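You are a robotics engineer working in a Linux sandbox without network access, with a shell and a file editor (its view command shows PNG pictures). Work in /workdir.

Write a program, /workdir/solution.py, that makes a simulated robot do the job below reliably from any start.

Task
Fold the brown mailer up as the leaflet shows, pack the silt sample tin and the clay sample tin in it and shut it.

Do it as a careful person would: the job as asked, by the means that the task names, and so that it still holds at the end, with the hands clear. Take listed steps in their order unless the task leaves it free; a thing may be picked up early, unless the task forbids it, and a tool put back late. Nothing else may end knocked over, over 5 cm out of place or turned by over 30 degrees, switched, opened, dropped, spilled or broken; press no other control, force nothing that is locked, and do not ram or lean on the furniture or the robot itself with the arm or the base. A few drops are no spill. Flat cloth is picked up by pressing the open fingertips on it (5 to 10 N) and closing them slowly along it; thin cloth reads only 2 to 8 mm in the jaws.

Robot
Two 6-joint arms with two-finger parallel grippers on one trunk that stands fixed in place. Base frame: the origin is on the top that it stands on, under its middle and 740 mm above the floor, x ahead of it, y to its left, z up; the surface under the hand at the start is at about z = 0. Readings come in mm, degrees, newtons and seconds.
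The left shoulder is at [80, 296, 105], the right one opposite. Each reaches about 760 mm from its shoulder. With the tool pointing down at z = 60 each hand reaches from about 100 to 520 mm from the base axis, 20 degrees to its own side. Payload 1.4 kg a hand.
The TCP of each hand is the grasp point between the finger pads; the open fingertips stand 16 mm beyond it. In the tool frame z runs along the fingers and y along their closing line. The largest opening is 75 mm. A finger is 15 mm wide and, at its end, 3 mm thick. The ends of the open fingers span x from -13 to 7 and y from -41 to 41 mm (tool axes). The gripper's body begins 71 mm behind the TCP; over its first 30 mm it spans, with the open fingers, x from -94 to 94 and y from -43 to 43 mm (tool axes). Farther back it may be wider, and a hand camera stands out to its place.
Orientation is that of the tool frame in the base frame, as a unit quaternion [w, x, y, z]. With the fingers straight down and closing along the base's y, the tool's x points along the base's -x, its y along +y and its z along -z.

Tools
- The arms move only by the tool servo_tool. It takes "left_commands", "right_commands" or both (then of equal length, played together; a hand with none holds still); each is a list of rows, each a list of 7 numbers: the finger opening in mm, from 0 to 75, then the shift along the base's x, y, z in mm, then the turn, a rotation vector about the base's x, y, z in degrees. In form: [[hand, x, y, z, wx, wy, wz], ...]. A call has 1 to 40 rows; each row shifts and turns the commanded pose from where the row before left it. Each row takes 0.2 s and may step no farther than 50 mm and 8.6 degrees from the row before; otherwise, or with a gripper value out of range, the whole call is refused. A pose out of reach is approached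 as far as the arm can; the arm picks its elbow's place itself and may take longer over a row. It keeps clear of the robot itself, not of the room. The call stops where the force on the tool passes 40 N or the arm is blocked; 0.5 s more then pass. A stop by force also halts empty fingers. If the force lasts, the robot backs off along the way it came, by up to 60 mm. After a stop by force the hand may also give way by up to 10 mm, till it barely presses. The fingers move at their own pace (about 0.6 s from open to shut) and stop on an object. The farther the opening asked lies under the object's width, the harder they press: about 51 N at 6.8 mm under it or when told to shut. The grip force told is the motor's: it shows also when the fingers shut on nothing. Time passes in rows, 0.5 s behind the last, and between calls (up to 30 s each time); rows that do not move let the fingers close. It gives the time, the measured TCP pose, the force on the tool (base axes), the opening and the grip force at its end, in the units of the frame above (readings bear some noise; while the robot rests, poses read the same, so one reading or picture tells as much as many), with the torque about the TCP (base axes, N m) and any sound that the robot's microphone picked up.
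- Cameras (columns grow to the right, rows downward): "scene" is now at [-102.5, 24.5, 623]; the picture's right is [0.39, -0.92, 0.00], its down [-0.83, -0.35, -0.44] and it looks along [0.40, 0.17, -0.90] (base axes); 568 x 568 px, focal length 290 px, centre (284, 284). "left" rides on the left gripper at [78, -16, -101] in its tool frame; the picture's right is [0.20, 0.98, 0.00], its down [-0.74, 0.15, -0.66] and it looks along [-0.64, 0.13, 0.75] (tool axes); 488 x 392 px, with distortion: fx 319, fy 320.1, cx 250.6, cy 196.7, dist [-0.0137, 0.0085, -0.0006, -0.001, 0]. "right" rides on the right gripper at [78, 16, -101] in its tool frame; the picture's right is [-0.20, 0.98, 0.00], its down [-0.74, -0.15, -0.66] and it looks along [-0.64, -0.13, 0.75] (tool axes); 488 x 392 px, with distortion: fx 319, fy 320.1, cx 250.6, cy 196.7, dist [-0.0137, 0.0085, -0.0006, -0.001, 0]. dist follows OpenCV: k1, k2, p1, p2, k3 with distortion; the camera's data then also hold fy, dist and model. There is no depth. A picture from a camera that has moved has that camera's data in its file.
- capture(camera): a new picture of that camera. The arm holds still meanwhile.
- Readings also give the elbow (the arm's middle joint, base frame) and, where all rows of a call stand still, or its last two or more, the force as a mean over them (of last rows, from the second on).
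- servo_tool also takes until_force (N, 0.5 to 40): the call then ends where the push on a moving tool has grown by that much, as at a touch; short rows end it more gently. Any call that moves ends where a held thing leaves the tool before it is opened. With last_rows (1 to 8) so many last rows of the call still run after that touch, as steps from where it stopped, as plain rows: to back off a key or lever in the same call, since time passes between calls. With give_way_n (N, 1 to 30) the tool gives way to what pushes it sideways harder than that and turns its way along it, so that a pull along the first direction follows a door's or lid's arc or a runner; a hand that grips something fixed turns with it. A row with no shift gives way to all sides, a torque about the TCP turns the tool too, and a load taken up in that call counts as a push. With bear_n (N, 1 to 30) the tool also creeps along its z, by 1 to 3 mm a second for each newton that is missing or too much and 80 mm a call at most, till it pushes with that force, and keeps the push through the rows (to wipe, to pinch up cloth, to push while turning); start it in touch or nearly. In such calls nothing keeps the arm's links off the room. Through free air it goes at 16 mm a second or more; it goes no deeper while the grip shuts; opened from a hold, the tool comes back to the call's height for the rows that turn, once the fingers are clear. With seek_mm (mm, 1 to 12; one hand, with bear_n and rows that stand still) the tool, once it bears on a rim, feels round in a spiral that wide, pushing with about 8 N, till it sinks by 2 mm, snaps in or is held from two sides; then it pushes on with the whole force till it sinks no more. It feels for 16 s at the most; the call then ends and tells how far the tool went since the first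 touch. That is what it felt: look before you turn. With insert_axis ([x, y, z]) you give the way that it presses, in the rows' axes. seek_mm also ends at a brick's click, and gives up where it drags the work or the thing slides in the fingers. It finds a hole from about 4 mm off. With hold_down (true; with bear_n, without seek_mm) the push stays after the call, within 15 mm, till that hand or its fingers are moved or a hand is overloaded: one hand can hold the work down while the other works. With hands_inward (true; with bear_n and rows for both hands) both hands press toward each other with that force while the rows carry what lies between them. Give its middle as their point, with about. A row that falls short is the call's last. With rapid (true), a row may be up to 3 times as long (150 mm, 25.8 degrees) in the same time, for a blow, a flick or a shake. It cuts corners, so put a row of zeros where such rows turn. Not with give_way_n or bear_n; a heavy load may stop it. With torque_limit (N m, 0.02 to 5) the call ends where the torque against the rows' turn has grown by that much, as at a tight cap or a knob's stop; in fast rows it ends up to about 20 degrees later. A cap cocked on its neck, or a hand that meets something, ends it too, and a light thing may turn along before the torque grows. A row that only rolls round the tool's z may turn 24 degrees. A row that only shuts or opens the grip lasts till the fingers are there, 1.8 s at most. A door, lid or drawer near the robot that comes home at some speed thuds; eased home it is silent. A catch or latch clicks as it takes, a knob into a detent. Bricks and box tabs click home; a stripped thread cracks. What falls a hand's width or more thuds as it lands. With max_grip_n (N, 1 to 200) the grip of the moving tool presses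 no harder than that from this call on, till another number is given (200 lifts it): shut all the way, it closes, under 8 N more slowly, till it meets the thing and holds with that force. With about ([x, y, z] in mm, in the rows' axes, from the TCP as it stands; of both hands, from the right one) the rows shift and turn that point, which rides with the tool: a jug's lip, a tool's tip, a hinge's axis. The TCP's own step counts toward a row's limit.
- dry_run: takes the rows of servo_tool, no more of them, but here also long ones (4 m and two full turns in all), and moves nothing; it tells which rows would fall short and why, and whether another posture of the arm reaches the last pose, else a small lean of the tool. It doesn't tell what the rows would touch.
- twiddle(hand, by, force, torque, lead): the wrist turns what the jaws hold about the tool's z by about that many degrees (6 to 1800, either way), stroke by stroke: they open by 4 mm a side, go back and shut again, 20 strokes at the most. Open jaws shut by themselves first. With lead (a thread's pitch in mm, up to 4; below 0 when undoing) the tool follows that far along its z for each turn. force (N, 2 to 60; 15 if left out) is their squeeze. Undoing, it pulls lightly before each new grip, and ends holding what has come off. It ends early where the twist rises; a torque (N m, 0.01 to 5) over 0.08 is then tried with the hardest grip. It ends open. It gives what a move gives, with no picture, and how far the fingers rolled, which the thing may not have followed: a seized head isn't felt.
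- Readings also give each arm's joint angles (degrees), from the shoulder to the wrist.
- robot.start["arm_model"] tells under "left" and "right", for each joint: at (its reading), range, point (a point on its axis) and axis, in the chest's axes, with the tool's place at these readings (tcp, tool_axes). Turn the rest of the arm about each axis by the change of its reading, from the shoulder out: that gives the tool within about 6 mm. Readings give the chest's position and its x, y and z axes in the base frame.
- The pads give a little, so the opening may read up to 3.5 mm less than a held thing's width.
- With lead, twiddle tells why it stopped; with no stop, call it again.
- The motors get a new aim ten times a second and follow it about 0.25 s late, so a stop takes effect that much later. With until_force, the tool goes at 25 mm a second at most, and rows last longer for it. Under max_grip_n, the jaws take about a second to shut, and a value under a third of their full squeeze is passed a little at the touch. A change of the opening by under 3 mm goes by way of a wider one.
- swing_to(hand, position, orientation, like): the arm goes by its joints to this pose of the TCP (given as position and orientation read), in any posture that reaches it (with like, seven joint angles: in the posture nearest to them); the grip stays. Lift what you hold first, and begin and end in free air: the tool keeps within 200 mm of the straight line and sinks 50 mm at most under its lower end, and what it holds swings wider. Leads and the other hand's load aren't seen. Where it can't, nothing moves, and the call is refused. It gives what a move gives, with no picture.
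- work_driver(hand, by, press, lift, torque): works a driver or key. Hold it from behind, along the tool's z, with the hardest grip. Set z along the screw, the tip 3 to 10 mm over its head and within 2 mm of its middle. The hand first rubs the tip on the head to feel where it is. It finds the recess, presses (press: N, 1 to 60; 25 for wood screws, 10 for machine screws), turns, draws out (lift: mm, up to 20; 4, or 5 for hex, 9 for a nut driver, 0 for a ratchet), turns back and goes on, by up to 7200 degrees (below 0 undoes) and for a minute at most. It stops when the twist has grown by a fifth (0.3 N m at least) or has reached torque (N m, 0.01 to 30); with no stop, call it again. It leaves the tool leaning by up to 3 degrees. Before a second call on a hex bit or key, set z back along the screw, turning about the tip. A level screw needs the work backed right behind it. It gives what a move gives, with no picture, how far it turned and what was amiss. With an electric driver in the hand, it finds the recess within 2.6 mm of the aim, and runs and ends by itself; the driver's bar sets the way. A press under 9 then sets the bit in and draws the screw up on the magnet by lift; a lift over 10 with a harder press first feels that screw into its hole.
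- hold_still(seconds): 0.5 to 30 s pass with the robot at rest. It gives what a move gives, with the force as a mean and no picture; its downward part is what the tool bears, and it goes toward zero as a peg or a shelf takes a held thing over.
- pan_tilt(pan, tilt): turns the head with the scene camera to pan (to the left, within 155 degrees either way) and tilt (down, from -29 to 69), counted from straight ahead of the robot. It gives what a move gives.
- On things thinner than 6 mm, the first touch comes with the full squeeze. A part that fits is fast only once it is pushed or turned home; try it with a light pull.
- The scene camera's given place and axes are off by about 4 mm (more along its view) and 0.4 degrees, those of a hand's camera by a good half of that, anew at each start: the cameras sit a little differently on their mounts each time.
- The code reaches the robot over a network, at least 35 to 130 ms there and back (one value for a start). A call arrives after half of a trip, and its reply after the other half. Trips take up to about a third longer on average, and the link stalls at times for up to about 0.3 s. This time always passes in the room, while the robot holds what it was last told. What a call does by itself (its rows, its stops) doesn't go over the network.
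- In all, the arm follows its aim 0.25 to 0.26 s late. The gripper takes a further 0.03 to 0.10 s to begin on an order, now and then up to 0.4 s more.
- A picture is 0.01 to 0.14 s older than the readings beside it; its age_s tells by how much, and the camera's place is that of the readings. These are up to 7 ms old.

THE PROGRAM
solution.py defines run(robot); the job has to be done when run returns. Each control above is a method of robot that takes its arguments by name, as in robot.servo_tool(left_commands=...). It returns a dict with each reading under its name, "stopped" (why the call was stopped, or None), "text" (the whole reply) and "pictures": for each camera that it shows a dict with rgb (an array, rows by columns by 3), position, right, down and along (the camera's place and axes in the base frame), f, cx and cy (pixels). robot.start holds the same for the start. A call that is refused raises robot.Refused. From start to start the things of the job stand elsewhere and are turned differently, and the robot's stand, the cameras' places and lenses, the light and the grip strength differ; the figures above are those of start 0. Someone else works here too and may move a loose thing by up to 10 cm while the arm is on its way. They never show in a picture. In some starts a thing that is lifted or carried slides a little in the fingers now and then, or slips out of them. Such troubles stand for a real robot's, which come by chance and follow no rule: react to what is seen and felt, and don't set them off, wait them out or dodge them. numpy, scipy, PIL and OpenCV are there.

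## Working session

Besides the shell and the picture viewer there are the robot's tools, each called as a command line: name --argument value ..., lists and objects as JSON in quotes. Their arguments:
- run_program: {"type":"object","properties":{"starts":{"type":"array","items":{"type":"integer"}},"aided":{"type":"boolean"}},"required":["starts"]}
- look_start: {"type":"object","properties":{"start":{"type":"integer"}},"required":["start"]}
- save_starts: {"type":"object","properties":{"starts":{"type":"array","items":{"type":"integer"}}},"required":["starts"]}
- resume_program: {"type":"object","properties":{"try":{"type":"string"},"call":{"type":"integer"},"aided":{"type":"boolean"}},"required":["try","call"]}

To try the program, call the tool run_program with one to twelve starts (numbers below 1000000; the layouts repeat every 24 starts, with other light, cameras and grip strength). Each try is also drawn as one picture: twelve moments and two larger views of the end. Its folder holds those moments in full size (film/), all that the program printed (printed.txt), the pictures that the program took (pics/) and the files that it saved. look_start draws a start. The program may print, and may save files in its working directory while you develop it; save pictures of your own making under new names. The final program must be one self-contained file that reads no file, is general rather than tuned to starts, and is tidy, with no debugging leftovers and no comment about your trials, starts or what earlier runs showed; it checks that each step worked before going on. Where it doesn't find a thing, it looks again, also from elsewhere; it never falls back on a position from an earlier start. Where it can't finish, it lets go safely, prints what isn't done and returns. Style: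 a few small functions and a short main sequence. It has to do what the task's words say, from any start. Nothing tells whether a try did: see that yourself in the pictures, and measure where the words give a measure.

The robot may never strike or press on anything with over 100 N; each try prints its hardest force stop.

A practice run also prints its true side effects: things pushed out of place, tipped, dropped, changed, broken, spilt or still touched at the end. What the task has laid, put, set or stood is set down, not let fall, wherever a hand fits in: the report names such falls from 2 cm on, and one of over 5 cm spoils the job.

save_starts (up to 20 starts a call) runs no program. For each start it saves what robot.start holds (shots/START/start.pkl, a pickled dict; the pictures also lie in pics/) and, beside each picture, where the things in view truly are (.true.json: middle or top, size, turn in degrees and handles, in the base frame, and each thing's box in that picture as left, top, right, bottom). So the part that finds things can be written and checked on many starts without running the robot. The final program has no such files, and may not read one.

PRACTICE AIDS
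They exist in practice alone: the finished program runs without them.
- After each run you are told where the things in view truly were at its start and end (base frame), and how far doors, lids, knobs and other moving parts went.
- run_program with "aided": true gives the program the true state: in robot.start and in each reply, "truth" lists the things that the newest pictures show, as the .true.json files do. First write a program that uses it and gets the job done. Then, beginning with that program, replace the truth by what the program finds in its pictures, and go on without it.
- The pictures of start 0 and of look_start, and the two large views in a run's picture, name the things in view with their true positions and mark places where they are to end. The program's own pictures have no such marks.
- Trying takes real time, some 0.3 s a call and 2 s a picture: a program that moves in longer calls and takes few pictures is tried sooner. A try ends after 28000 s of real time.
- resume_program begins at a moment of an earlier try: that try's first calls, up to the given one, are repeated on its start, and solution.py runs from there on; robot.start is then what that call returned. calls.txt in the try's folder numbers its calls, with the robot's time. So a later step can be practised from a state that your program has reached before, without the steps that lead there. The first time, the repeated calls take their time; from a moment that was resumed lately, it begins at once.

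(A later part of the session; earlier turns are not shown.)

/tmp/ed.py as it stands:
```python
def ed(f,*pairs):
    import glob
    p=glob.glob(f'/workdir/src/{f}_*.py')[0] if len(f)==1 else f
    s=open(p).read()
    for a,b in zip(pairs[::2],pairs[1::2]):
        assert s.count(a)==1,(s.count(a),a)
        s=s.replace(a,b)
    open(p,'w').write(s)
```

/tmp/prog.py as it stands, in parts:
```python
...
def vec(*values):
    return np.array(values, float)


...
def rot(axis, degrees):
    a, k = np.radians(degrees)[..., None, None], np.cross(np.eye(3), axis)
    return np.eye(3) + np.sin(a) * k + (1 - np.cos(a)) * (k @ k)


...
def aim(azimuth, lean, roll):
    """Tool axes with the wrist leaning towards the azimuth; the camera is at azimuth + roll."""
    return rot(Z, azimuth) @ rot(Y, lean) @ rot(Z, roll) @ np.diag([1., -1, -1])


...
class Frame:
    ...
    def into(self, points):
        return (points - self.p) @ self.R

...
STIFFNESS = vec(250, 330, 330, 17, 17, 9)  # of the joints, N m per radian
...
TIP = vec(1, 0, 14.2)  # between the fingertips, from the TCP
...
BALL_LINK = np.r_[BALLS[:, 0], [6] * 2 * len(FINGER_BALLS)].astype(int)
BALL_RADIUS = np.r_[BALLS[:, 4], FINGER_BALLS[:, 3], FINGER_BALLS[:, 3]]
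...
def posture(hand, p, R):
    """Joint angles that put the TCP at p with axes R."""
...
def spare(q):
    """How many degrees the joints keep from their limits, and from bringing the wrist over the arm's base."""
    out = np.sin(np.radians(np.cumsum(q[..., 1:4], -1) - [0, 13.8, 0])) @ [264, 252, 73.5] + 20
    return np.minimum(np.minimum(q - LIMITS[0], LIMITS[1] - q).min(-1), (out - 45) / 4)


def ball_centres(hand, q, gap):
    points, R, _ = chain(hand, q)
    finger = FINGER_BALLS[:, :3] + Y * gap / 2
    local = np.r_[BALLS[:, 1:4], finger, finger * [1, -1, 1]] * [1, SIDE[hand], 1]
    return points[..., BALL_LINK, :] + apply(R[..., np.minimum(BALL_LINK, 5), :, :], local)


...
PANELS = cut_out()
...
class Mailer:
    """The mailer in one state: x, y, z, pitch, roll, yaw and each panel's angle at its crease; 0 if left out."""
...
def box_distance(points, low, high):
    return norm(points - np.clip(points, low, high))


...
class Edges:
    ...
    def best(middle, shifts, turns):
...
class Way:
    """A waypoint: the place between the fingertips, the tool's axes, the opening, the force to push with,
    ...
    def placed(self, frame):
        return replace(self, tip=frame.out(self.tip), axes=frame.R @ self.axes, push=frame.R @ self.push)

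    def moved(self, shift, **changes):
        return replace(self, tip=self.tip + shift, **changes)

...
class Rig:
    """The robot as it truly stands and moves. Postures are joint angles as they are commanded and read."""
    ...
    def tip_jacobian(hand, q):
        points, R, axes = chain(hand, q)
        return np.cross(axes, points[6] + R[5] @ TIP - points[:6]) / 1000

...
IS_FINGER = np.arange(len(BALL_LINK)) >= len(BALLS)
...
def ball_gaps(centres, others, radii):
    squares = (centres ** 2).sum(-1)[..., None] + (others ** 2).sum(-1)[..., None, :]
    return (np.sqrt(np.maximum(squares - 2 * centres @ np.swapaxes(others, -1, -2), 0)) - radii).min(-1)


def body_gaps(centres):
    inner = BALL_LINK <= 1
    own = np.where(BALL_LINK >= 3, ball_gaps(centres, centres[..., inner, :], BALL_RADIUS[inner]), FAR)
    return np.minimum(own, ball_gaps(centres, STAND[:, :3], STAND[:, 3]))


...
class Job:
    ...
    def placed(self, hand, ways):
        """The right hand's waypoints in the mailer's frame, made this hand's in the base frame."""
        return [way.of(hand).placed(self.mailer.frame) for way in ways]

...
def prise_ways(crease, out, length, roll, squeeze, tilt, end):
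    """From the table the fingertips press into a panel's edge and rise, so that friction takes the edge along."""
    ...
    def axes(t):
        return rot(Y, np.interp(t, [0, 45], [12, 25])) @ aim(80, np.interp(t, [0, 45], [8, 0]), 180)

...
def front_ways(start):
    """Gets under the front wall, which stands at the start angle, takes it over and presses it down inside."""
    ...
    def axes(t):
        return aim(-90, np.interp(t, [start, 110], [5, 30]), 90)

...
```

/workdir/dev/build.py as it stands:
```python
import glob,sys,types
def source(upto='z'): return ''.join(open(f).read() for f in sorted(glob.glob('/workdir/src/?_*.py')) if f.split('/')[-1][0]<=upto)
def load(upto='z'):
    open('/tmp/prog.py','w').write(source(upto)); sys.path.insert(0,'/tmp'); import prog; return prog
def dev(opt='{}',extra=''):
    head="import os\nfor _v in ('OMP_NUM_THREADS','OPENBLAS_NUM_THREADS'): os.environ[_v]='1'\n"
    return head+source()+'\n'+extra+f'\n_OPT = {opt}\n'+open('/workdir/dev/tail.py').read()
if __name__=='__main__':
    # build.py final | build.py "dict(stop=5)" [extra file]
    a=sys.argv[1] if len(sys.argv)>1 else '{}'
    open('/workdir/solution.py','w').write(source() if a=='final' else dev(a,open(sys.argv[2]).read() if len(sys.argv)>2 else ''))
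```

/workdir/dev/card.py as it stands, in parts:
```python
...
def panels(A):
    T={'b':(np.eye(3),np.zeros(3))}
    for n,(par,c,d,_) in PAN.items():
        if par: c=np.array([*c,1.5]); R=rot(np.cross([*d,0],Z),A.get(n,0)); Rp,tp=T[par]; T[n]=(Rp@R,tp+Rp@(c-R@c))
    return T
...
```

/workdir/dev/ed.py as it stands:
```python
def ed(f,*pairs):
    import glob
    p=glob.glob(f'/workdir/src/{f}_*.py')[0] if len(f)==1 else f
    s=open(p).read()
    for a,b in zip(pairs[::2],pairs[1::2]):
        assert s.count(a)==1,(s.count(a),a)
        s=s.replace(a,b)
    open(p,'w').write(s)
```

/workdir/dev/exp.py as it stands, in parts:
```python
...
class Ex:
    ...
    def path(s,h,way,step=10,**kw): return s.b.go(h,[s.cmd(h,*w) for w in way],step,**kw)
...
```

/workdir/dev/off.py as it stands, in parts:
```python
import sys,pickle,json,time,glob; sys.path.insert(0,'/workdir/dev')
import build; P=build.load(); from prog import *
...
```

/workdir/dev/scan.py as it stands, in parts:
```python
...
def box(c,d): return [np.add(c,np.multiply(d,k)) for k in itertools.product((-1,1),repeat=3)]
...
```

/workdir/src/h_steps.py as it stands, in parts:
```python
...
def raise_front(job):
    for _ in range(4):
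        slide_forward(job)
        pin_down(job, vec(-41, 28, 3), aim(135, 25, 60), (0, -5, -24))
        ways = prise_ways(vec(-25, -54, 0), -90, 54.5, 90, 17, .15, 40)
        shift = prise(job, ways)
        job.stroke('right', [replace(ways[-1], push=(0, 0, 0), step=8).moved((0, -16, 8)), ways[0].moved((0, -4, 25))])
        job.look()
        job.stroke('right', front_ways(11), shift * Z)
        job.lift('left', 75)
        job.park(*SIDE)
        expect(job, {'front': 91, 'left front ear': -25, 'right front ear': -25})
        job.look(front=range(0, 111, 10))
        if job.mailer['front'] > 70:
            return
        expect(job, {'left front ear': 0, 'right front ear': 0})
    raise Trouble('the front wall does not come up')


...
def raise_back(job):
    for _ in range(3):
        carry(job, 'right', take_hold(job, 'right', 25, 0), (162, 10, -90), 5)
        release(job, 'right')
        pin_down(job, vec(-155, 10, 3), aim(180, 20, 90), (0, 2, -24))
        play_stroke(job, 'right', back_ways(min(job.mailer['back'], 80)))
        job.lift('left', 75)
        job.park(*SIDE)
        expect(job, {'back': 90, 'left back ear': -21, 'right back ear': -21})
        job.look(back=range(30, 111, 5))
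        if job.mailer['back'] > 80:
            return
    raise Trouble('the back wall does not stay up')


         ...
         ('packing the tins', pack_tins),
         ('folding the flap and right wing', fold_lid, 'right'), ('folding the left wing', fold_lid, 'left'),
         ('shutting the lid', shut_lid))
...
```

```bash
cd /workdir/dev; python3 - <<'E'
from ed import ed
ed('a',"(3, -64, 0, 70, 38)","(3, -66, 0, 72, 46)")
E
cat > /tmp/a.py <<'E'
import sys; sys.path.insert(0,'/workdir/dev')
from scan import *
def cq(h,w,push=True):
    q=posture(h,w.tip-w.axes@TIP,w.axes)
    return q+np.degrees(Rig.tip_jacobian(h,q)@w.push/STIFFNESS) if push else q
pr=prise_ways(vec(-25,-54,0),-90,54.5,90,17,.15,40); ways=[pr[0],pr[0].moved(Z*45),pr[2],pr[-1],replace(pr[-1],push=(0,0,0)).moved((0,-16,8))]+front_ways(11)
M=Mailer({'back':50,'front':140}); leaf=Frame(vec(395,0,0),rot(Z,-90))
def prep(c):
    LQ=[]
    for p in box(c,(5,10,4)):
        f=Mailer(dict(zip(('x','y','yaw'),p))).frame; Q=np.array([cq('right',w.placed(f),k) for w in ways for k in(0,1)]); R=ball_centres('right',Q,0); LQ.append((f,R))
    return LQ,min((body_gaps(R)-BALL_RADIUS)[:,BALL_LINK>0].min() for f,R in LQ)
def score(LQ,o,floor=-99):
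    u,v,az,lean,roll=o; w=Way(vec(u,v,3),aim(az,lean,roll),0,(0,-5,-24)); m=np.full(5,99.)
    for f,R in LQ:
        a=w.placed(f); q=np.array([cq('left',a,0),cq('left',a),cq('left',a.moved(Z*45),0)]); c=ball_centres('left',q,0)
        m=np.minimum(m,[(body_gaps(c)-BALL_RADIUS)[:,BALL_LINK>0].min(),min((ball_gaps(R,c[k],BALL_RADIUS)-BALL_RADIUS).min() for k in(0,1)),(np.min([box_distance(M.panels[n].into(f.into(c[0])),PANELS[n][3].min(0),PANELS[n][3].max(0)+Z*3) for n in('back','lid','flap','left wing','left back ear','front','left front ear')],0)-BALL_RADIUS).min()+15,spare(q).min()*2,(c[0][~IS_FINGER&(BALL_LINK>1),2]-BALL_RADIUS[~IS_FINGER&(BALL_LINK>1)]).min()+10])
        if m.min()<floor: break
    return m
for c in itertools.product((215,230),(-40,-20,0),(-90,-80)):
    LQ,s=prep(c); best=(-99,)
    for o in itertools.product((-41,),(28,),(135,150,165,180,195),(25,33),range(-30,121,30)):
        m=score(LQ,o,best[0])
        if m.min()>best[0]: best=(m.min(),o,m)
    print(c,'self',round(s),'cur',score(LQ,(-41,28,135,25,60)),'dev',score(LQ,(-40,15,150,25,30)),'best',best[1:],flush=True)
E
python3 /tmp/a.py
```

```text
(215, -40, -90) self 6 cur [72.  2. 12. 42. 66.] dev [ 76. -24.  34.  65.  72.] best ((-41, 28, 135, 25, 60), array([72.,  2., 12., 42., 66.]))
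(215, -40, -80) self -9 cur [74.  3. 15. 56. 66.] dev [ 77. -23.  34.  77.  72.] best ((-41, 28, 135, 25, 60), array([74.,  3., 15., 56., 66.]))
(215, -20, -90) self 8 cur [74.  1. 10. 44. 66.] dev [ 77. -24.  34.  65.  72.] best ((-41, 28, 135, 25, 60), array([74.,  1., 10., 44., 66.]))
(215, -20, -80) self -2 cur [76.  2. 15. 57. 66.] dev [ 79. -24.  34.  76.  72.] best ((-41, 28, 135, 25, 60), array([76.,  2., 15., 57., 66.]))
(215, 0, -90) self 10 cur [76. -2.  8. 44. 66.] dev [ 79. -24.  34.  64.  72.] best ((-41, 28, 135, 25, 60), array([76., -2.,  8., 44., 66.]))
(215, 0, -80) self 1 cur [78.  1. 15. 56. 66.] dev [ 80. -24.  34.  75.  72.] best ((-41, 28, 150, 33, 60), array([77.,  7.,  1., 77., 58.]))
(230, -40, -90) self 20 cur [71.  2. 11. 38. 66.] dev [ 75. -24.  34.  62.  72.] best ((-41, 28, 135, 25, 60), array([71.,  2., 11., 38., 66.]))
(230, -40, -80) self 6 cur [74.  2. 15. 53. 66.] dev [ 77. -23.  34.  74.  72.] best ((-41, 28, 135, 25, 60), array([74.,  2., 15., 53., 66.]))
(230, -20, -90) self 22 cur [73.  1.  9. 40. 66.] dev [ 77. -24.  34.  62.  72.] best ((-41, 28, 135, 25, 60), array([73.,  1.,  9., 40., 66.]))
(230, -20, -80) self 13 cur [76.  1. 15. 53. 66.] dev [ 78. -24.  34.  73.  72.] best ((-41, 28, 135, 25, 60), array([76.,  1., 15., 53., 66.]))
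(230, 0, -90) self 23 cur [75. -6.  7. 41. 66.] dev [ 78. -25.  34.  61.  72.] best ((-41, 28, 150, 33, 60), array([78.,  6., -3., 58., 58.]))
(230, 0, -80) self 16 cur [77.  1. 15. 53. 66.] dev [ 80. -25.  34.  72.  72.] best ((-41, 28, 150, 33, 60), array([80.,  6.,  1., 74., 58.]))
```

```bash
cd /workdir; wc -l src/*.py; ls dev; cat src/a_geometry.py src/b_things.py
```

```text
  204 src/a_geometry.py
   92 src/b_things.py
  249 src/c_vision.py
  212 src/d_rig.py
  198 src/e_room.py
  373 src/f_blank.py
  197 src/g_strokes.py
  239 src/h_steps.py
 1764 total
__pycache__
build.py
cal.py
cam.py
card.py
coll.pkl
coll.py
design.py
ed.py
errfit.py
exp.py
flat.py
hist.py
kin.py
lib.py
mock.py
mock2.py
mont.py
off.py
pushfit.py
pushsim.py
s1.py
s2.py
s3.py
scan.py
t1.py
t2.py
t3.py
t4.py
t5.py
t6.py
tail.py
th18.pkl
topmap.py
"""Folds the brown mailer as its leaflet shows, packs the two sample tins in it and shuts it.

Units are mm, degrees and newtons. The mailer's own frame has its origin under the middle of the base panel, u towards
the right side wall, v towards the lid and z up. Strokes are written in that frame for the right hand and are
mirrored for the left.
"""
import re
from contextlib import suppress
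from dataclasses import dataclass, replace

import cv2
import numpy as np
from scipy.ndimage import distance_transform_edt, map_coordinates
from scipy.optimize import least_squares
from scipy.sparse.csgraph import dijkstra
from scipy.spatial.transform import Rotation

X, Y, Z = np.eye(3)
SIDE = {'left': 1, 'right': -1}
OTHER = {'left': 'right', 'right': 'left'}


class Trouble(Exception):
    """A step did not work."""


class NoWay(Trouble):
    """An arm cannot get to a place, and has not moved."""


# ---------------------------------------------------------------- geometry

def vec(*values):
    return np.array(values, float)


def norm(v):
    return np.linalg.norm(v, axis=-1)


def heading(degrees):
    a = np.radians(degrees)
    return np.stack([np.cos(a), np.sin(a), 0 * a], -1)


def bearing(v):
    return np.degrees(np.arctan2(v[..., 1], v[..., 0]))


def wrap(degrees):
    return (degrees + 180) % 360 - 180


def rot(axis, degrees):
    a, k = np.radians(degrees)[..., None, None], np.cross(np.eye(3), axis)
    return np.eye(3) + np.sin(a) * k + (1 - np.cos(a)) * (k @ k)


def from_rotvec(degrees):
    return Rotation.from_rotvec(degrees, degrees=True).as_matrix()


def to_rotvec(R):
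    return Rotation.from_matrix(R).as_rotvec(degrees=True)


def apply(R, v):
    return (R @ v[..., None])[..., 0]


def aim(azimuth, lean, roll):
    """Tool axes with the wrist leaning towards the azimuth; the camera is at azimuth + roll."""
    return rot(Z, azimuth) @ rot(Y, lean) @ rot(Z, roll) @ np.diag([1., -1, -1])


@dataclass
class Frame:
    p: np.ndarray
    R: np.ndarray

    def out(self, points):
        return points @ self.R.T + self.p

    def into(self, points):
        return (points - self.p) @ self.R

    def __matmul__(self, inner):
        return Frame(self.out(inner.p), self.R @ inner.R)

    def inverse(self):
        return Frame(-self.p @ self.R, self.R.T)


def nudged(values):
    """The frame of a shift and a rotation vector."""
    return Frame(values[:3], from_rotvec(values[3:6]))


# ---------------------------------------------------------------- the arms' shape

LINKS = np.array([(20, 0, 41), (0, 0, 264), (-60, 0, 245), (0, 0, 73.5), (0, 0, 0), (44.2, 0, 166.5)])
LIMITS = np.array([(-148, -88, 28, -88, 2, -118), (173, 118, 175, 88, 178, 118)], float)
STIFFNESS = vec(250, 330, 330, 17, 17, 9)  # of the joints, N m per radian
MASSES = ((1, (0, 0, 132), 1.4), (2, (-30, 0, 122), 1.0), (3, (0, 0, 37), .45), (5, (0, 0, 20), .4),
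          (5, (10, 0, 90), .7))
TIP = vec(1, 0, 14.2)  # between the fingertips, from the TCP

# Balls that cover the robot: link (6: from the TCP), middle as on the left arm, radius.
BALLS = np.array(
    [(0, 0, 0, 0, 45), (0, 12, 0, 38, 54)] + [(1, 0, 0, z, 38) for z in (50, 100, 150, 200)] + [(1, 0, 0, 264, 50)]
    + [(2, -50, 0, 10, 42)] + [(2, -60, 0, z, 33) for z in (60, 110, 160, 205)]
    + [(3, 0, 0, 0, 47), (3, -20, 0, 36, 37), (3, -66, 0, 72, 46), (4, 0, 0, -8, 32), (4, 0, 0, 30, 30)]
    + [(6, -44, 0, -102, 30)] + [(6, x, y, -72, 17) for x in (-80, -45, -10) for y in (-28, 0, 28)]
    + [(6, 85, -17, -109, 19), (6, 55, -13, -108, 11), (6, 30, -10, -108, 11), (6, 5, -8, -108, 11)], float)
FINGER_BALLS = np.array([(1, 1, 11, 6), (-3, 2, 1, 9), (-3, 4, -14, 10), (-19, 4, -13, 9), (-5, 7, -33, 12),
                         (-28, 7, -31, 12), (-7, 11, -51, 14), (-42, 11, -49, 14)], float)
BALL_LINK = np.r_[BALLS[:, 0], [6] * 2 * len(FINGER_BALLS)].astype(int)
BALL_RADIUS = np.r_[BALLS[:, 4], FINGER_BALLS[:, 3], FINGER_BALLS[:, 3]]
STAND = np.array([(-9, 0, 28, 56), (-14, 0, 84, 41)] + [(8 - z * .27, 0, z, 27) for z in range(125, 600, 35)]
                 + [(58, y, 0, 44) for y in (-370, -230, 230, 370)], float)


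def arm_base(hand):
    return vec(60, 300 * SIDE[hand], 0)


def chain(hand, q):
    """Places of the six joints and the TCP, the links' axes and the joints' axes, for any array of postures."""
    s, q = SIDE[hand], np.asarray(q, float) - [0, 0, 0, 0, 90, 0]
    local = np.array([-s * Z, Y, Y, Y, -s * X, -s * Z])
    R = [rot(local[0], q[..., 0])]
    for j in range(1, 6):
        R.append(R[-1] @ rot(local[j], q[..., j]))
    R = np.stack(R, -3)
    steps = apply(R, LINKS)
    points = arm_base(hand) + 64 * Z + np.cumsum(np.insert(steps, 0, 0, axis=-2), -2)
    return points, R, apply(R, local)


def tool_frame(hand, q):
    points, R, _ = chain(hand, q)
    return Frame(points[..., 6, :], R[..., 5, :, :])


def posture(hand, p, R):
    """Joint angles that put the TCP at p with axes R."""
    s, upper, fore = SIDE[hand], norm(LINKS[1]), norm(LINKS[2])
    wrist = p - R @ LINKS[5] - arm_base(hand)
    yaw = bearing(wrist)
    R = rot(Z, -yaw) @ R
    bend = np.degrees(np.arcsin(np.clip(-R[..., 1, 2], -1, 1)))
    pitch = (np.degrees(np.arctan2(R[..., 0, 2], R[..., 2, 2])) + 45) % 360 - 45
    roll = bearing((rot(X, -bend) @ rot(Y, -pitch) @ R)[..., 0])
    r = norm(wrist[..., :2]) - 20 - 73.5 * np.sin(np.radians(pitch))
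    z = wrist[..., 2] - 105 - 73.5 * np.cos(np.radians(pitch))
    stretch = (r * r + z * z - upper ** 2 - fore ** 2) / (2 * upper * fore)
    knee = np.arccos(np.clip(stretch, -1, 1))
    shoulder = np.degrees(np.arctan2(r, z) - np.arctan2(fore * np.sin(knee), upper + fore * np.cos(knee)))
    elbow = np.degrees(knee + np.arctan2(60, 245))
    return np.stack([-s * yaw, shoulder, elbow, pitch - shoulder - elbow, 90 - s * bend, -s * roll], -1)


def spare(q):
    """How many degrees the joints keep from their limits, and from bringing the wrist over the arm's base."""
    out = np.sin(np.radians(np.cumsum(q[..., 1:4], -1) - [0, 13.8, 0])) @ [264, 252, 73.5] + 20
    return np.minimum(np.minimum(q - LIMITS[0], LIMITS[1] - q).min(-1), (out - 45) / 4)


def ball_centres(hand, q, gap):
    points, R, _ = chain(hand, q)
    finger = FINGER_BALLS[:, :3] + Y * gap / 2
    local = np.r_[BALLS[:, 1:4], finger, finger * [1, -1, 1]] * [1, SIDE[hand], 1]
    return points[..., BALL_LINK, :] + apply(R[..., np.minimum(BALL_LINK, 5), :, :], local)


def weight_torques(hand, q):
    points, R, axes = chain(hand, q)
    torques = np.zeros(np.shape(q))
    for link, middle, mass in MASSES:
        lever = (points[..., link, :] + R[..., link, :, :] @ middle)[..., None, :] - points[..., :6, :]
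        torques += (np.cross(lever, -Z * mass * 9.81e-3) * axes).sum(-1) * (np.arange(6) <= link)
    return torques


# An arm's errors: joint offsets (6), sag per N m (4), shift and tilt of its base (5), its camera's mount (6).
ARM_ERROR_MEAN = np.r_[[0] * 6, .1, .1, .6, .6, [0] * 11]
ARM_ERROR_SPREAD = np.r_[[3] * 6, .1, .1, .3, .5, 8, 8, 8, 1, 1, 2, 2, 2, .3, .3, .3]
HEAD_ERROR_SPREAD = vec(3, 3, 5, .4, .4, .4)


def joint_errors(hand, q, errors):
    return errors[:6] + np.r_[0, errors[6:10], 0] * weight_torques(hand, q)


def stand_error(hand, errors):
    return nudged(np.r_[arm_base(hand) + errors[10:13], errors[13:15], 0]) @ Frame(-arm_base(hand), np.eye(3))


def true_tool(hand, reading, errors):
    """Where the tool truly is when it reads so."""
    q = posture(hand, reading.p, reading.R)
    return stand_error(hand, errors) @ tool_frame(hand, q + joint_errors(hand, q, errors))


# ---------------------------------------------------------------- the things' shapes

CARD = 3
TIN_RADIUS, TIN_HEIGHT = 23.5, 23
LEAFLET_LEAN = 26.8
SHEET = Frame(vec(0, 0, 0), rot(X, 90 - LEAFLET_LEAN))  # the printed face, from the middle of its foot


def cut_out():
    """The panels: parent, a point of the crease, the bearing from the crease outwards, outline."""
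    def box(u0, u1, v0, v1):
        return [(u0, v0), (u1, v0), (u1, v1), (u0, v1)]
    flap = [(72, 213.6), (72, 236), (69, 250), (62, 258), (52, 262)]
    ear = [(85, 56), (130, 56), (133, 60), (133, 90), (109, 105), (85, 106.5)]
    wing = [(77, 109.5), (85, 112), (95, 119), (108, 134), (120, 152), (120, 186), (77, 205)]
    panels = {'base': (None, (0, 0), 0, box(-88.3, 88.3, -54, 54)),
              'front': ('base', (0, -54), -90, box(-85, 85, -108.5, -54)),
              'back': ('base', (0, 54), 90, box(-85, 85, 54, 108.9)),
              'lid': ('back', (0, 108.9), 90, box(-77, 77, 108.9, 213.6)),
              'flap': ('lid', (0, 213.6), 90, flap + [(-u, v) for u, v in flap[::-1]])}
    for hand, s in SIDE.items():
        for name, parent, u, outline in (
                ('front ear', 'front', 85, np.multiply(ear, [1, -1])), ('back ear', 'back', 85, ear),
                ('wing', 'lid', 77, wing), ('wall', 'base', 88.3, box(88.3, 143.3, -54.3, 54.3)),
                ('rim', f'{hand} wall', 143.3, box(143.3, 150.2, -50.5, 50.5)),
                ('lining', f'{hand} rim', 150.2, [(150.2, -50.5), (202, -48), (202, 48), (150.2, 50.5)])):
            panels[f'{hand} {name}'] = (parent, (-s * u, 0), 90 + 90 * s, np.multiply(outline, [-s, 1]))
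    return {name: (parent, vec(*crease, CARD / 2), np.cross(heading(out), Z), np.insert(vec(*outline), 2, 0, axis=1))
            for name, (parent, crease, out, outline) in panels.items()}


PANELS = cut_out()


def edge_samples(step=4):
    """Points along all the panels' edges, the edges' directions there, and the panels' numbers."""
    rows = []
    for number, (*_, outline) in enumerate(PANELS.values()):
        for a, b in zip(outline, np.roll(outline, -1, 0)):
            n = round(norm(b - a) / step)
            rows += [(*(a + (b - a) * (k + .5) / n), *((b - a) / norm(b - a)), number) for k in range(n)]
    rows = np.array(rows)
    return rows[:, :3], rows[:, 3:6], rows[:, 6].astype(int)


EDGE_POINT, EDGE_ALONG, EDGE_PANEL = edge_samples()


class Mailer:
    """The mailer in one state: x, y, z, pitch, roll, yaw and each panel's angle at its crease; 0 if left out."""

    def __init__(self, state):
        self.state = state
        self.frame = Frame(vec(self['x'], self['y'], self['z']),
                           rot(Z, self['yaw']) @ rot(X, self['pitch']) @ rot(Y, self['roll']))
        self.panels = {}
        for name, (parent, crease, axis, _) in PANELS.items():
            R = rot(axis, self[name])
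            self.panels[name] = self.panels.get(parent, self.frame) @ Frame(crease - R @ crease, R)

    def __getitem__(self, name):
        return self.state.get(name, 0.)

    def but(self, changes):
        return Mailer({**self.state, **changes})

    def place(self, points, panels):
        """Where points of the flat blank are now."""
        frames = self.panels.values()
        return apply(np.array([f.R for f in frames])[panels], points) + np.array([f.p for f in frames])[panels]

    def solids(self):
        """The corners of each panel's two faces."""
        return [self.panels[name].out(np.array([outline, outline + Z * CARD])) for name, (*_, outline) in PANELS.items()]

    def distance(self, points):
        return np.min([box_distance(self.panels[name].into(points), outline.min(0), outline.max(0) + Z * CARD)
                       for name, (*_, outline) in PANELS.items()], 0)


def box_distance(points, low, high):
    return norm(points - np.clip(points, low, high))


def leaflet_distance(leaflet, points):
    """From the wedge that holds the sheet and its prop."""
    local = leaflet.into(points)
    beyond = np.stack([np.abs(local[..., 0]) - 210, local[..., 1] - 193, local[..., 2] - 265,
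                       SHEET.into(local)[..., 2]], -1)
    return np.where(beyond.max(-1) > 0, norm(np.maximum(beyond, 0)), beyond.max(-1))
```

```bash
cd /workdir; cat src/d_rig.py src/e_room.py
```

```text
# ---------------------------------------------------------------- the robot

@dataclass
class Way:
    """A waypoint: the place between the fingertips, the tool's axes, the opening, the force to push with,
    the length of the steps that lead there and the seconds to stay."""
    tip: np.ndarray
    axes: np.ndarray
    gap: float = 0
    push: tuple = (0, 0, 0)
    step: float = 6
    stay: float = 0

    def placed(self, frame):
        return replace(self, tip=frame.out(self.tip), axes=frame.R @ self.axes, push=frame.R @ self.push)

    def moved(self, shift, **changes):
        return replace(self, tip=self.tip + shift, **changes)

    def of(self, hand):
        """The right hand's waypoint, mirrored if it is for the left."""
        if hand == 'right':
            return self
        flip = np.diag([-1., 1, 1])
        return replace(self, tip=flip @ self.tip, axes=flip @ self.axes * [1, -1, 1], push=flip @ self.push)


def between(start, end, gap, step):
    """Rows (frame, opening) that lead straight from one frame to another."""
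    turn = to_rotvec(end.R @ start.R.T)
    count = max(1, int(np.ceil(max(norm(end.p - start.p) / step, norm(turn) / 7))))
    return [(Frame(start.p + (end.p - start.p) * k, from_rotvec(turn * k) @ start.R), gap)
            for k in np.arange(1, count + 1) / count]


def steps_from(last, rows):
    """Rows (frame, opening) as the shifts and turns that the robot takes."""
    frames = [last] + [frame for frame, _ in rows]
    return [np.r_[gap, b.p - a.p, to_rotvec(b.R @ a.R.T)].tolist() for a, (b, gap) in zip(frames, rows)]


def joint_rows(hand, postures, gap):
    """Rows that lead by the joints from the first of these postures through the others."""
    rows = []
    for start, end in zip(postures, postures[1:]):
        for count in range(1, 200):
            tool = tool_frame(hand, np.linspace(start, end, count + 1))
            turns = to_rotvec(tool.R[1:] @ tool.R[:-1].transpose(0, 2, 1))
            if norm(np.diff(tool.p, axis=0)).max() < 38 and norm(turns).max() < 8.2:
                break
        rows += rows[-1:] + [(Frame(p, R), gap) for p, R in zip(tool.p[1:], tool.R[1:])]
    return rows


class Rig:
    """The robot as it truly stands and moves. Postures are joint angles as they are commanded and read."""

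    def __init__(self, robot):
        self.robot, self.reading = robot, robot.start
        self.errors = {'left': ARM_ERROR_MEAN, 'right': ARM_ERROR_MEAN, 'scene': np.zeros(6)}
        self.sent = {hand: self.read(hand) for hand in SIDE}
        self.gap = dict.fromkeys(SIDE, 75.)
        self.lenses = {hand: Picture(robot.start['pictures'][hand]) for hand in SIDE}
        self.mounts = {hand: self.read(hand).inverse() @ self.lenses[hand].camera for hand in SIDE}
        self.astray = set(SIDE)  # hands whose command is known only from a reading
        self.clicks = 0

    def call(self, name, **arguments):
        reply = getattr(self.robot, name)(**arguments)
        if 'clock' in reply:
            self.reading = reply
        self.clicks += reply['text'].count('click')
        return reply

    def read(self, hand):
        return Frame(vec(*self.reading[f'{hand}_position']),
                     Rotation.from_quat(np.roll(self.reading[f'{hand}_orientation'], -1)).as_matrix())

    def opening(self, hand):
        return self.reading[f'{hand}_finger_gap']

    def q(self, hand):
        return posture(hand, self.sent[hand].p, self.sent[hand].R)

    def here(self, hand):
        """The waypoint at which the hand truly is."""
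        tool = true_tool(hand, self.read(hand), self.errors[hand])
        return Way(tool.out(TIP), tool.R, self.gap[hand])

    def centres(self, hand, q, gap):
        errors = self.errors[hand]
        return stand_error(hand, errors).out(ball_centres(hand, q + joint_errors(hand, q, errors), gap))

    def posture_for(self, hand, tip, axes):
        stand = stand_error(hand, self.errors[hand])
        q = true = posture(hand, stand.into(tip - axes @ TIP), stand.R.T @ axes)
        for _ in range(2):
            q = true - joint_errors(hand, q, self.errors[hand])
        return q

    @staticmethod
    def tip_jacobian(hand, q):
        points, R, axes = chain(hand, q)
        return np.cross(axes, points[6] + R[5] @ TIP - points[:6]) / 1000

    def command(self, hand, way):
        """The frame to send, which lies beyond the waypoint by as much as the joints give under the push."""
        q = self.posture_for(hand, way.tip, way.axes)
        if spare(q) < -2:
            raise Trouble(f'the {hand} hand cannot reach there')
        return tool_frame(hand, q + np.degrees(self.tip_jacobian(hand, q) @ way.push / STIFFNESS))

    def force(self, hand):
        """What the fingertips push with, from how far the joints are behind their commands."""
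        read = self.read(hand)
        q = posture(hand, read.p, read.R)
        return np.linalg.lstsq(self.tip_jacobian(hand, q) / STIFFNESS[:, None], np.radians(self.q(hand) - q),
                               rcond=None)[0]

    def play(self, rows, **options):
        """Sends rows (frame, opening) by hand; a hand with fewer stays at its last. False if a touch ended them."""
        while any(rows.values()):
            count = min(40, max(map(len, rows.values())))
            meant = {hand: (rows.get(hand, []) + (rows.get(hand) or [(self.sent[hand], self.gap[hand])])[-1:] * count)
                     for hand in SIDE}
            commands = {f'{hand}_commands': steps_from(self.sent[hand], meant[hand][:count]) for hand in rows}
            for hand in rows:
                self.sent[hand], self.gap[hand] = meant[hand][count - 1]
            reply = self.call('servo_tool', **commands, **options)
            stop = reply['stopped']
            if not stop and 'as far as the arm can' not in reply['text']:
                rows = {hand: part[count:] for hand, part in rows.items() if part[count:]}
                continue
            for hand in SIDE if stop else rows:
                self.sent[hand] = self.read(hand)
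                self.astray.add(hand)
            if stop and 'held thing' in stop:
                done = int(re.search(r'row (\d+)', stop)[1])
                rows = {hand: between(self.sent[hand], *meant[hand][done - 1], 10) + rows.get(hand, [])[done:]
                        for hand in SIDE}
            elif stop and options:
                return False
            else:
                raise Trouble(stop or 'an arm fell short')
        return True

    def follow(self, hand, ways, **options):
        rows, last = [], self.sent[hand]
        for way in ways:
            frame = self.command(hand, way)
            rows += between(last, frame, way.gap, way.step)
            last = frame
            if way.stay < 2:
                rows += rows[-1:] * round(way.stay / .2)
            else:
                self.play({hand: rows})
                self.call('hold_still', seconds=way.stay)
                rows = []
        return self.play({hand: rows}, **options)

    def first_blocked(self, hand, rows):
        """The posture of the first row that the robot says it would not get to; None if it gets to all."""
        rows = rows[::-(len(rows) // 40 + 1)][::-1]
        text = self.call('dry_run', **{f'{hand}_commands': steps_from(self.sent[hand], rows)})['text']
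        for row in re.findall(r'\(row (\d+)', text):
            frame, _ = rows[int(row) - 1]
            return posture(hand, frame.p, frame.R)

    def realign(self, hand):
        """In free air: makes the command known again."""
        if hand in self.astray:
            frame = self.sent[hand]
            self.call('swing_to', hand=hand, position=frame.p.tolist(), like=self.reading[f'{hand}_joint angles'],
                      orientation=np.roll(Rotation.from_matrix(frame.R).as_quat(), 1).tolist())
            self.astray.remove(hand)

    def land(self, hand, way):
        """Feels for the surface at the waypoint. Gives the shift that takes the waypoint onto it."""
        way = replace(way, push=(0, 0, 0))
        above = way.moved(Z * 7, step=15)
        self.follow(hand, [above])
        drift = (above.tip - self.here(hand).tip) * [.7, .7, 0]
        along = way.axes[:, 2]
        for depth in (4.5, 7.5, 10.5, 13.5):
            self.follow(hand, [way.moved(drift + along * depth, step=3)])
            push = self.force(hand) @ along
            if push > 6:
                return drift + Z * (self.here(hand).tip[2] - way.tip[2] - .06 * push * along[2])
        self.follow(hand, [way.moved(Z * 45, step=15)])
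        raise Trouble('no surface is felt under the fingertips')

    def pin(self, hand, way):
        """Presses the fingertips on the card with the waypoint's force."""
        way = way.moved(self.land(hand, way))
        for _ in range(3):
            self.follow(hand, [way])
            missing = self.force(hand)[2] - way.push[2]
            if missing < 3:
                return
            way = replace(way, tip=np.r_[self.here(hand).tip[:2], way.tip[2] - missing / 3])

    def picture(self, camera, leaflet=None, data=None):
        """A picture with the camera's true frame, and the frame that was read."""
        picture = Picture(data or self.call('capture', camera=camera)['pictures'][camera])
        read = picture.camera
        picture.camera = true_camera(camera, read, camera in SIDE and self.read(camera), self.errors)
        arms = [np.c_[self.centres(hand, posture(hand, self.read(hand).p, self.read(hand).R), self.opening(hand)),
                      BALL_RADIUS * 1.1 + 4] for hand in SIDE]
        picture.hide(np.concatenate([*arms, STAND]), leaflet)
        return picture, read


# ---------------------------------------------------------------- moving about

# Room to keep from the arm's own body, the other arm, the mailer, the table, the leaflet and the tins.
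ROOM_IN_TRANSIT = vec(24, 18, 15, 20, 25, 15)
ROOM_AT_WORK = vec(6, 8, 3, 5, 12, 8)
PARK, READY = vec(12, -15, 95, 72, 90, 0), vec(20, -28, 112, 70, 90, 0)
IS_FINGER = np.arange(len(BALL_LINK)) >= len(BALLS)
FAR = 999.


def ball_gaps(centres, others, radii):
    squares = (centres ** 2).sum(-1)[..., None] + (others ** 2).sum(-1)[..., None, :]
    return (np.sqrt(np.maximum(squares - 2 * centres @ np.swapaxes(others, -1, -2), 0)) - radii).min(-1)


def body_gaps(centres):
    inner = BALL_LINK <= 1
    own = np.where(BALL_LINK >= 3, ball_gaps(centres, centres[..., inner, :], BALL_RADIUS[inner]), FAR)
    return np.minimum(own, ball_gaps(centres, STAND[:, :3], STAND[:, 3]))


def cheapest_path(nodes, intrusion, tests):
    """From the first posture to the second; legs are tested as they come into question. Also its worst intrusion."""
    lengths = (np.abs(nodes[:, None] - nodes) * [8, 8, 6, 4, 4, 3]).max(2)
    costs, tested = lengths + 60, np.full(lengths.shape, np.nan)
    while True:
        spent = np.isfinite(tested).sum() > tests
        before, path = dijkstra(costs + spent * 1e6 * np.isnan(tested), indices=0, return_predecessors=True)[1], [1]
        while path[0]:
            path.insert(0, before[path[0]])
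        untested = [(a, b) for a, b in zip(path, path[1:]) if np.isnan(tested[a, b])]
        if not untested:
            return tested[path[:-1], path[1:]].max(), nodes[path]
        for a, b in untested:
            tested[a, b] = intrusion(np.linspace(nodes[a], nodes[b], int(lengths[a, b] / 16) + 3)).max()
            costs[a, b] += 150 * tested[a, b]


class Job:
    """What is known of the things on the table, and the motions that keep clear of them."""

    def __init__(self, robot):
        self.rig = Rig(robot)
        self.mailer = self.leaflet = self.table = None
        self.tins = {}
        self.sightings, self.lies = [], []
        self.random = np.random.default_rng(0)

    def gaps(self, hand, q, opening, alone=False):
        """The centres of the arm's balls, and how far each ball is from each kind of obstacle.

        Alone, the other arm counts as parked and the mailer as flat."""
        other = OTHER[hand], PARK if alone else self.rig.q(OTHER[hand]), self.rig.gap[OTHER[hand]]
        read, true = ball_centres(hand, q, opening), self.rig.centres(hand, q, opening)
        gaps = np.full((*true.shape[:-1], 6), FAR)
        gaps[..., 0] = np.minimum(body_gaps(read), body_gaps(true) + 5)
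        gaps[..., 1] = np.minimum(ball_gaps(read, ball_centres(*other), BALL_RADIUS),
                                  ball_gaps(true, self.rig.centres(*other), BALL_RADIUS) + 5)
        gaps[..., 3] = true[..., 2]
        if self.leaflet:
            gaps[..., 4] = leaflet_distance(self.leaflet, true)
        if self.tins:
            gaps[..., 5] = ball_gaps(true, np.array(list(self.tins.values())) + Z * 8, TIN_RADIUS + 2)
        if self.mailer and not alone:
            gaps[..., 2] = self.mailer.distance(true)
        gaps[..., BALL_LINK == 0, :] = FAR
        return true, gaps - BALL_RADIUS[:, None]

    def ease(self, hand, tips, axes, opening=0, alone=False):
        """How much room the arm has to spare at these places; the fingers may touch what they work on."""
        q = self.rig.posture_for(hand, tips, axes)
        ease = 3 * spare(q) - 6
        reached = ease > 0
        if reached.any():
            gaps = self.gaps(hand, q[reached], opening, alone)[1] - ROOM_AT_WORK
            gaps[:, IS_FINGER[:, None] & (np.arange(6) > 1) & (np.arange(6) != 4)] = FAR
            ease[reached] = np.minimum(ease[reached], gaps.min((1, 2)))
        return ease

    def best_of(self, options, alone=False):
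        """Of options (hand, cost, equally many waypoints), the hand and waypoints with most room; None if none fits."""
        scored = []
        for hand in {option[0] for option in options}:
            own = [option for option in options if option[0] == hand]
            tips, axes = (np.array([[getattr(way, part) for way in ways] for *_, ways in own]) for part in ('tip', 'axes'))
            ease = self.ease(hand, tips, axes, own[0][2][0].gap, alone).min(1)
            scored += [(min(room, 25) - cost, hand, ways) for room, (_, cost, ways) in zip(ease, own) if room > 0]
        return max(scored, key=lambda s: s[0])[1:] if scored else None

    def vias(self, hand, start, goal, count):
        """Postures through which the arm might get round things."""
        vias = []
        for q in (start, goal):
            tool = tool_frame(hand, q)
            vias += [posture(hand, tool.p + shift, tool.R) for shift in (Z * 45, Z * 100, tool.R[:, 2] * -60)]
            vias += [np.r_[READY[:4], q[4:]]]
        for along in (0, .5, 1):
            q = start + along * (goal - start)
            vias += [q + (READY - q) * [0, back, back, back, 0, 0] for back in (.3, .6, 1)]
        q = start + self.random.uniform(-.5, 1.5, (count, 1)).clip(0, 1) * (goal - start)
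        far = self.random.random((count, 1)) ** 2
        q += (READY - q) * far * self.random.random((count, 6))
        vias = np.r_[vias, q + self.random.normal(size=(count, 6)) * [18, 12, 12, 20, 20, 30] * (.3 + far)]
        limit = np.maximum(np.abs(tool_frame(hand, np.array([start, goal])).p).max(0) + 20, (400, 400, 380))
        return vias[(spare(vias) > 4) & (np.abs(tool_frame(hand, vias).p) < limit).all(1)]

    def route(self, hand, goal, opening, blocked):
        """The postures of a short way to the goal that keeps clear of everything, and of the blocked postures."""
        start = self.rig.q(hand)
        end_centres, end_gaps = self.gaps(hand, np.array([start, goal]), opening)

        def intrusion(q):
            centres, gaps = self.gaps(hand, q, opening)
            away = norm(centres[:, None] - end_centres)[..., None]
            wanted = np.minimum(ROOM_IN_TRANSIT, (end_gaps - 1.5 + .15 * away).min(1))
            return np.max([(wanted - gaps).max((1, 2)), 5 * (min(4, spare(start), spare(goal)) - spare(q)),
                           *(16 - np.abs(q - other).max(1) for other in blocked)], 0).clip(0)
        found = []
        for count in (50, 120, 250):
            vias = self.vias(hand, start, goal, count)
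            found.append(cheapest_path(np.r_[[start, goal], vias[intrusion(vias) < 3]], intrusion, 3 * count))
            if found[-1][0] < 3:
                break
        worst, path = min(found, key=lambda f: f[0])
        return path if worst < 12 else None

    def travel(self, hand, goal, gap=None):
        gap = self.rig.gap[hand] if gap is None else gap
        blocked = []
        while spare(goal) > -2 and len(blocked) < 4:
            path = self.route(hand, goal, max(gap, self.rig.opening(hand)), blocked)
            if path is None:
                break
            rows = joint_rows(hand, path, gap)
            blocked.append(self.rig.first_blocked(hand, rows))
            if blocked[-1] is None:
                return self.rig.play({hand: rows})
        raise NoWay(f'no free way is found for the {hand} arm')

    def reach(self, hand, way):
        self.travel(hand, self.rig.posture_for(hand, way.tip, way.axes), way.gap)

    def park(self, *hands):
        for hand in hands:
            places = np.array([PARK, READY, READY + [-15, -12, 10, 0, 0, 0]])
            room = np.minimum(self.gaps(hand, places, 75)[1].min((1, 2)), 40)
            goal = places[room.argmax()]
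            if np.abs(goal - self.rig.q(hand)).max() > 1:
                self.travel(hand, goal)
            self.rig.realign(hand)

    def picture(self, camera):
        return self.rig.picture(camera, self.leaflet)[0]

    def look(self, **angles):
        """Finds where the mailer is now, and which of the given angles each named panel is at."""
        picture = self.picture('scene')

        def fitted(mailer):
            for name, tried in angles.items():
                mailer = search_angle(picture, mailer, name.replace('_', ' '), tried)
            free = {'x': 10, 'y': 10, 'yaw': 5, **({'back': 4} if mailer['back'] > 10 else {})}
            return fit_outline(picture, mailer, free, (6, 4, 3, 2))
        mailer, _, share = fitted(self.mailer)
        if share < .7:
            other, _, other_share = fitted(search_pose(picture, self.mailer, 150, range(-40, 41, 5)))
            if other_share > share + .15 and agreement(picture, other)[0] > agreement(picture, mailer)[0]:
                mailer, share = other, other_share
        self.mailer = mailer
        return share

    def placed(self, hand, ways):
        """The right hand's waypoints in the mailer's frame, made this hand's in the base frame."""
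        return [way.of(hand).placed(self.mailer.frame) for way in ways]

    def approach(self, hand, way):
        """Reaches a waypoint in the mailer's frame, and goes after the mailer if it is then seen elsewhere."""
        for _ in range(4):
            aimed, = self.placed(hand, [way])
            self.reach(hand, aimed)
            self.look()
            if norm(self.placed(hand, [way])[0].tip - aimed.tip) < 6:
                return
        raise Trouble('the mailer is not seen to stay in one place')

    def stroke(self, hand, ways, shift=0):
        self.rig.follow(hand, [way.moved(shift) for way in self.placed(hand, ways)])

    def lift(self, hand, height=45):
        here = self.rig.here(hand)
        self.rig.follow(hand, [here.moved(Z * 5, step=15), here.moved(Z * height, step=25)])

    def let_go(self, hand, gap=40):
        here = self.rig.here(hand)
        self.rig.follow(hand, [replace(here, step=15), replace(here, gap=gap, stay=.4),
                               here.moved(Z * 40 - here.axes[:, 2] * 30, gap=gap, step=15)])
```

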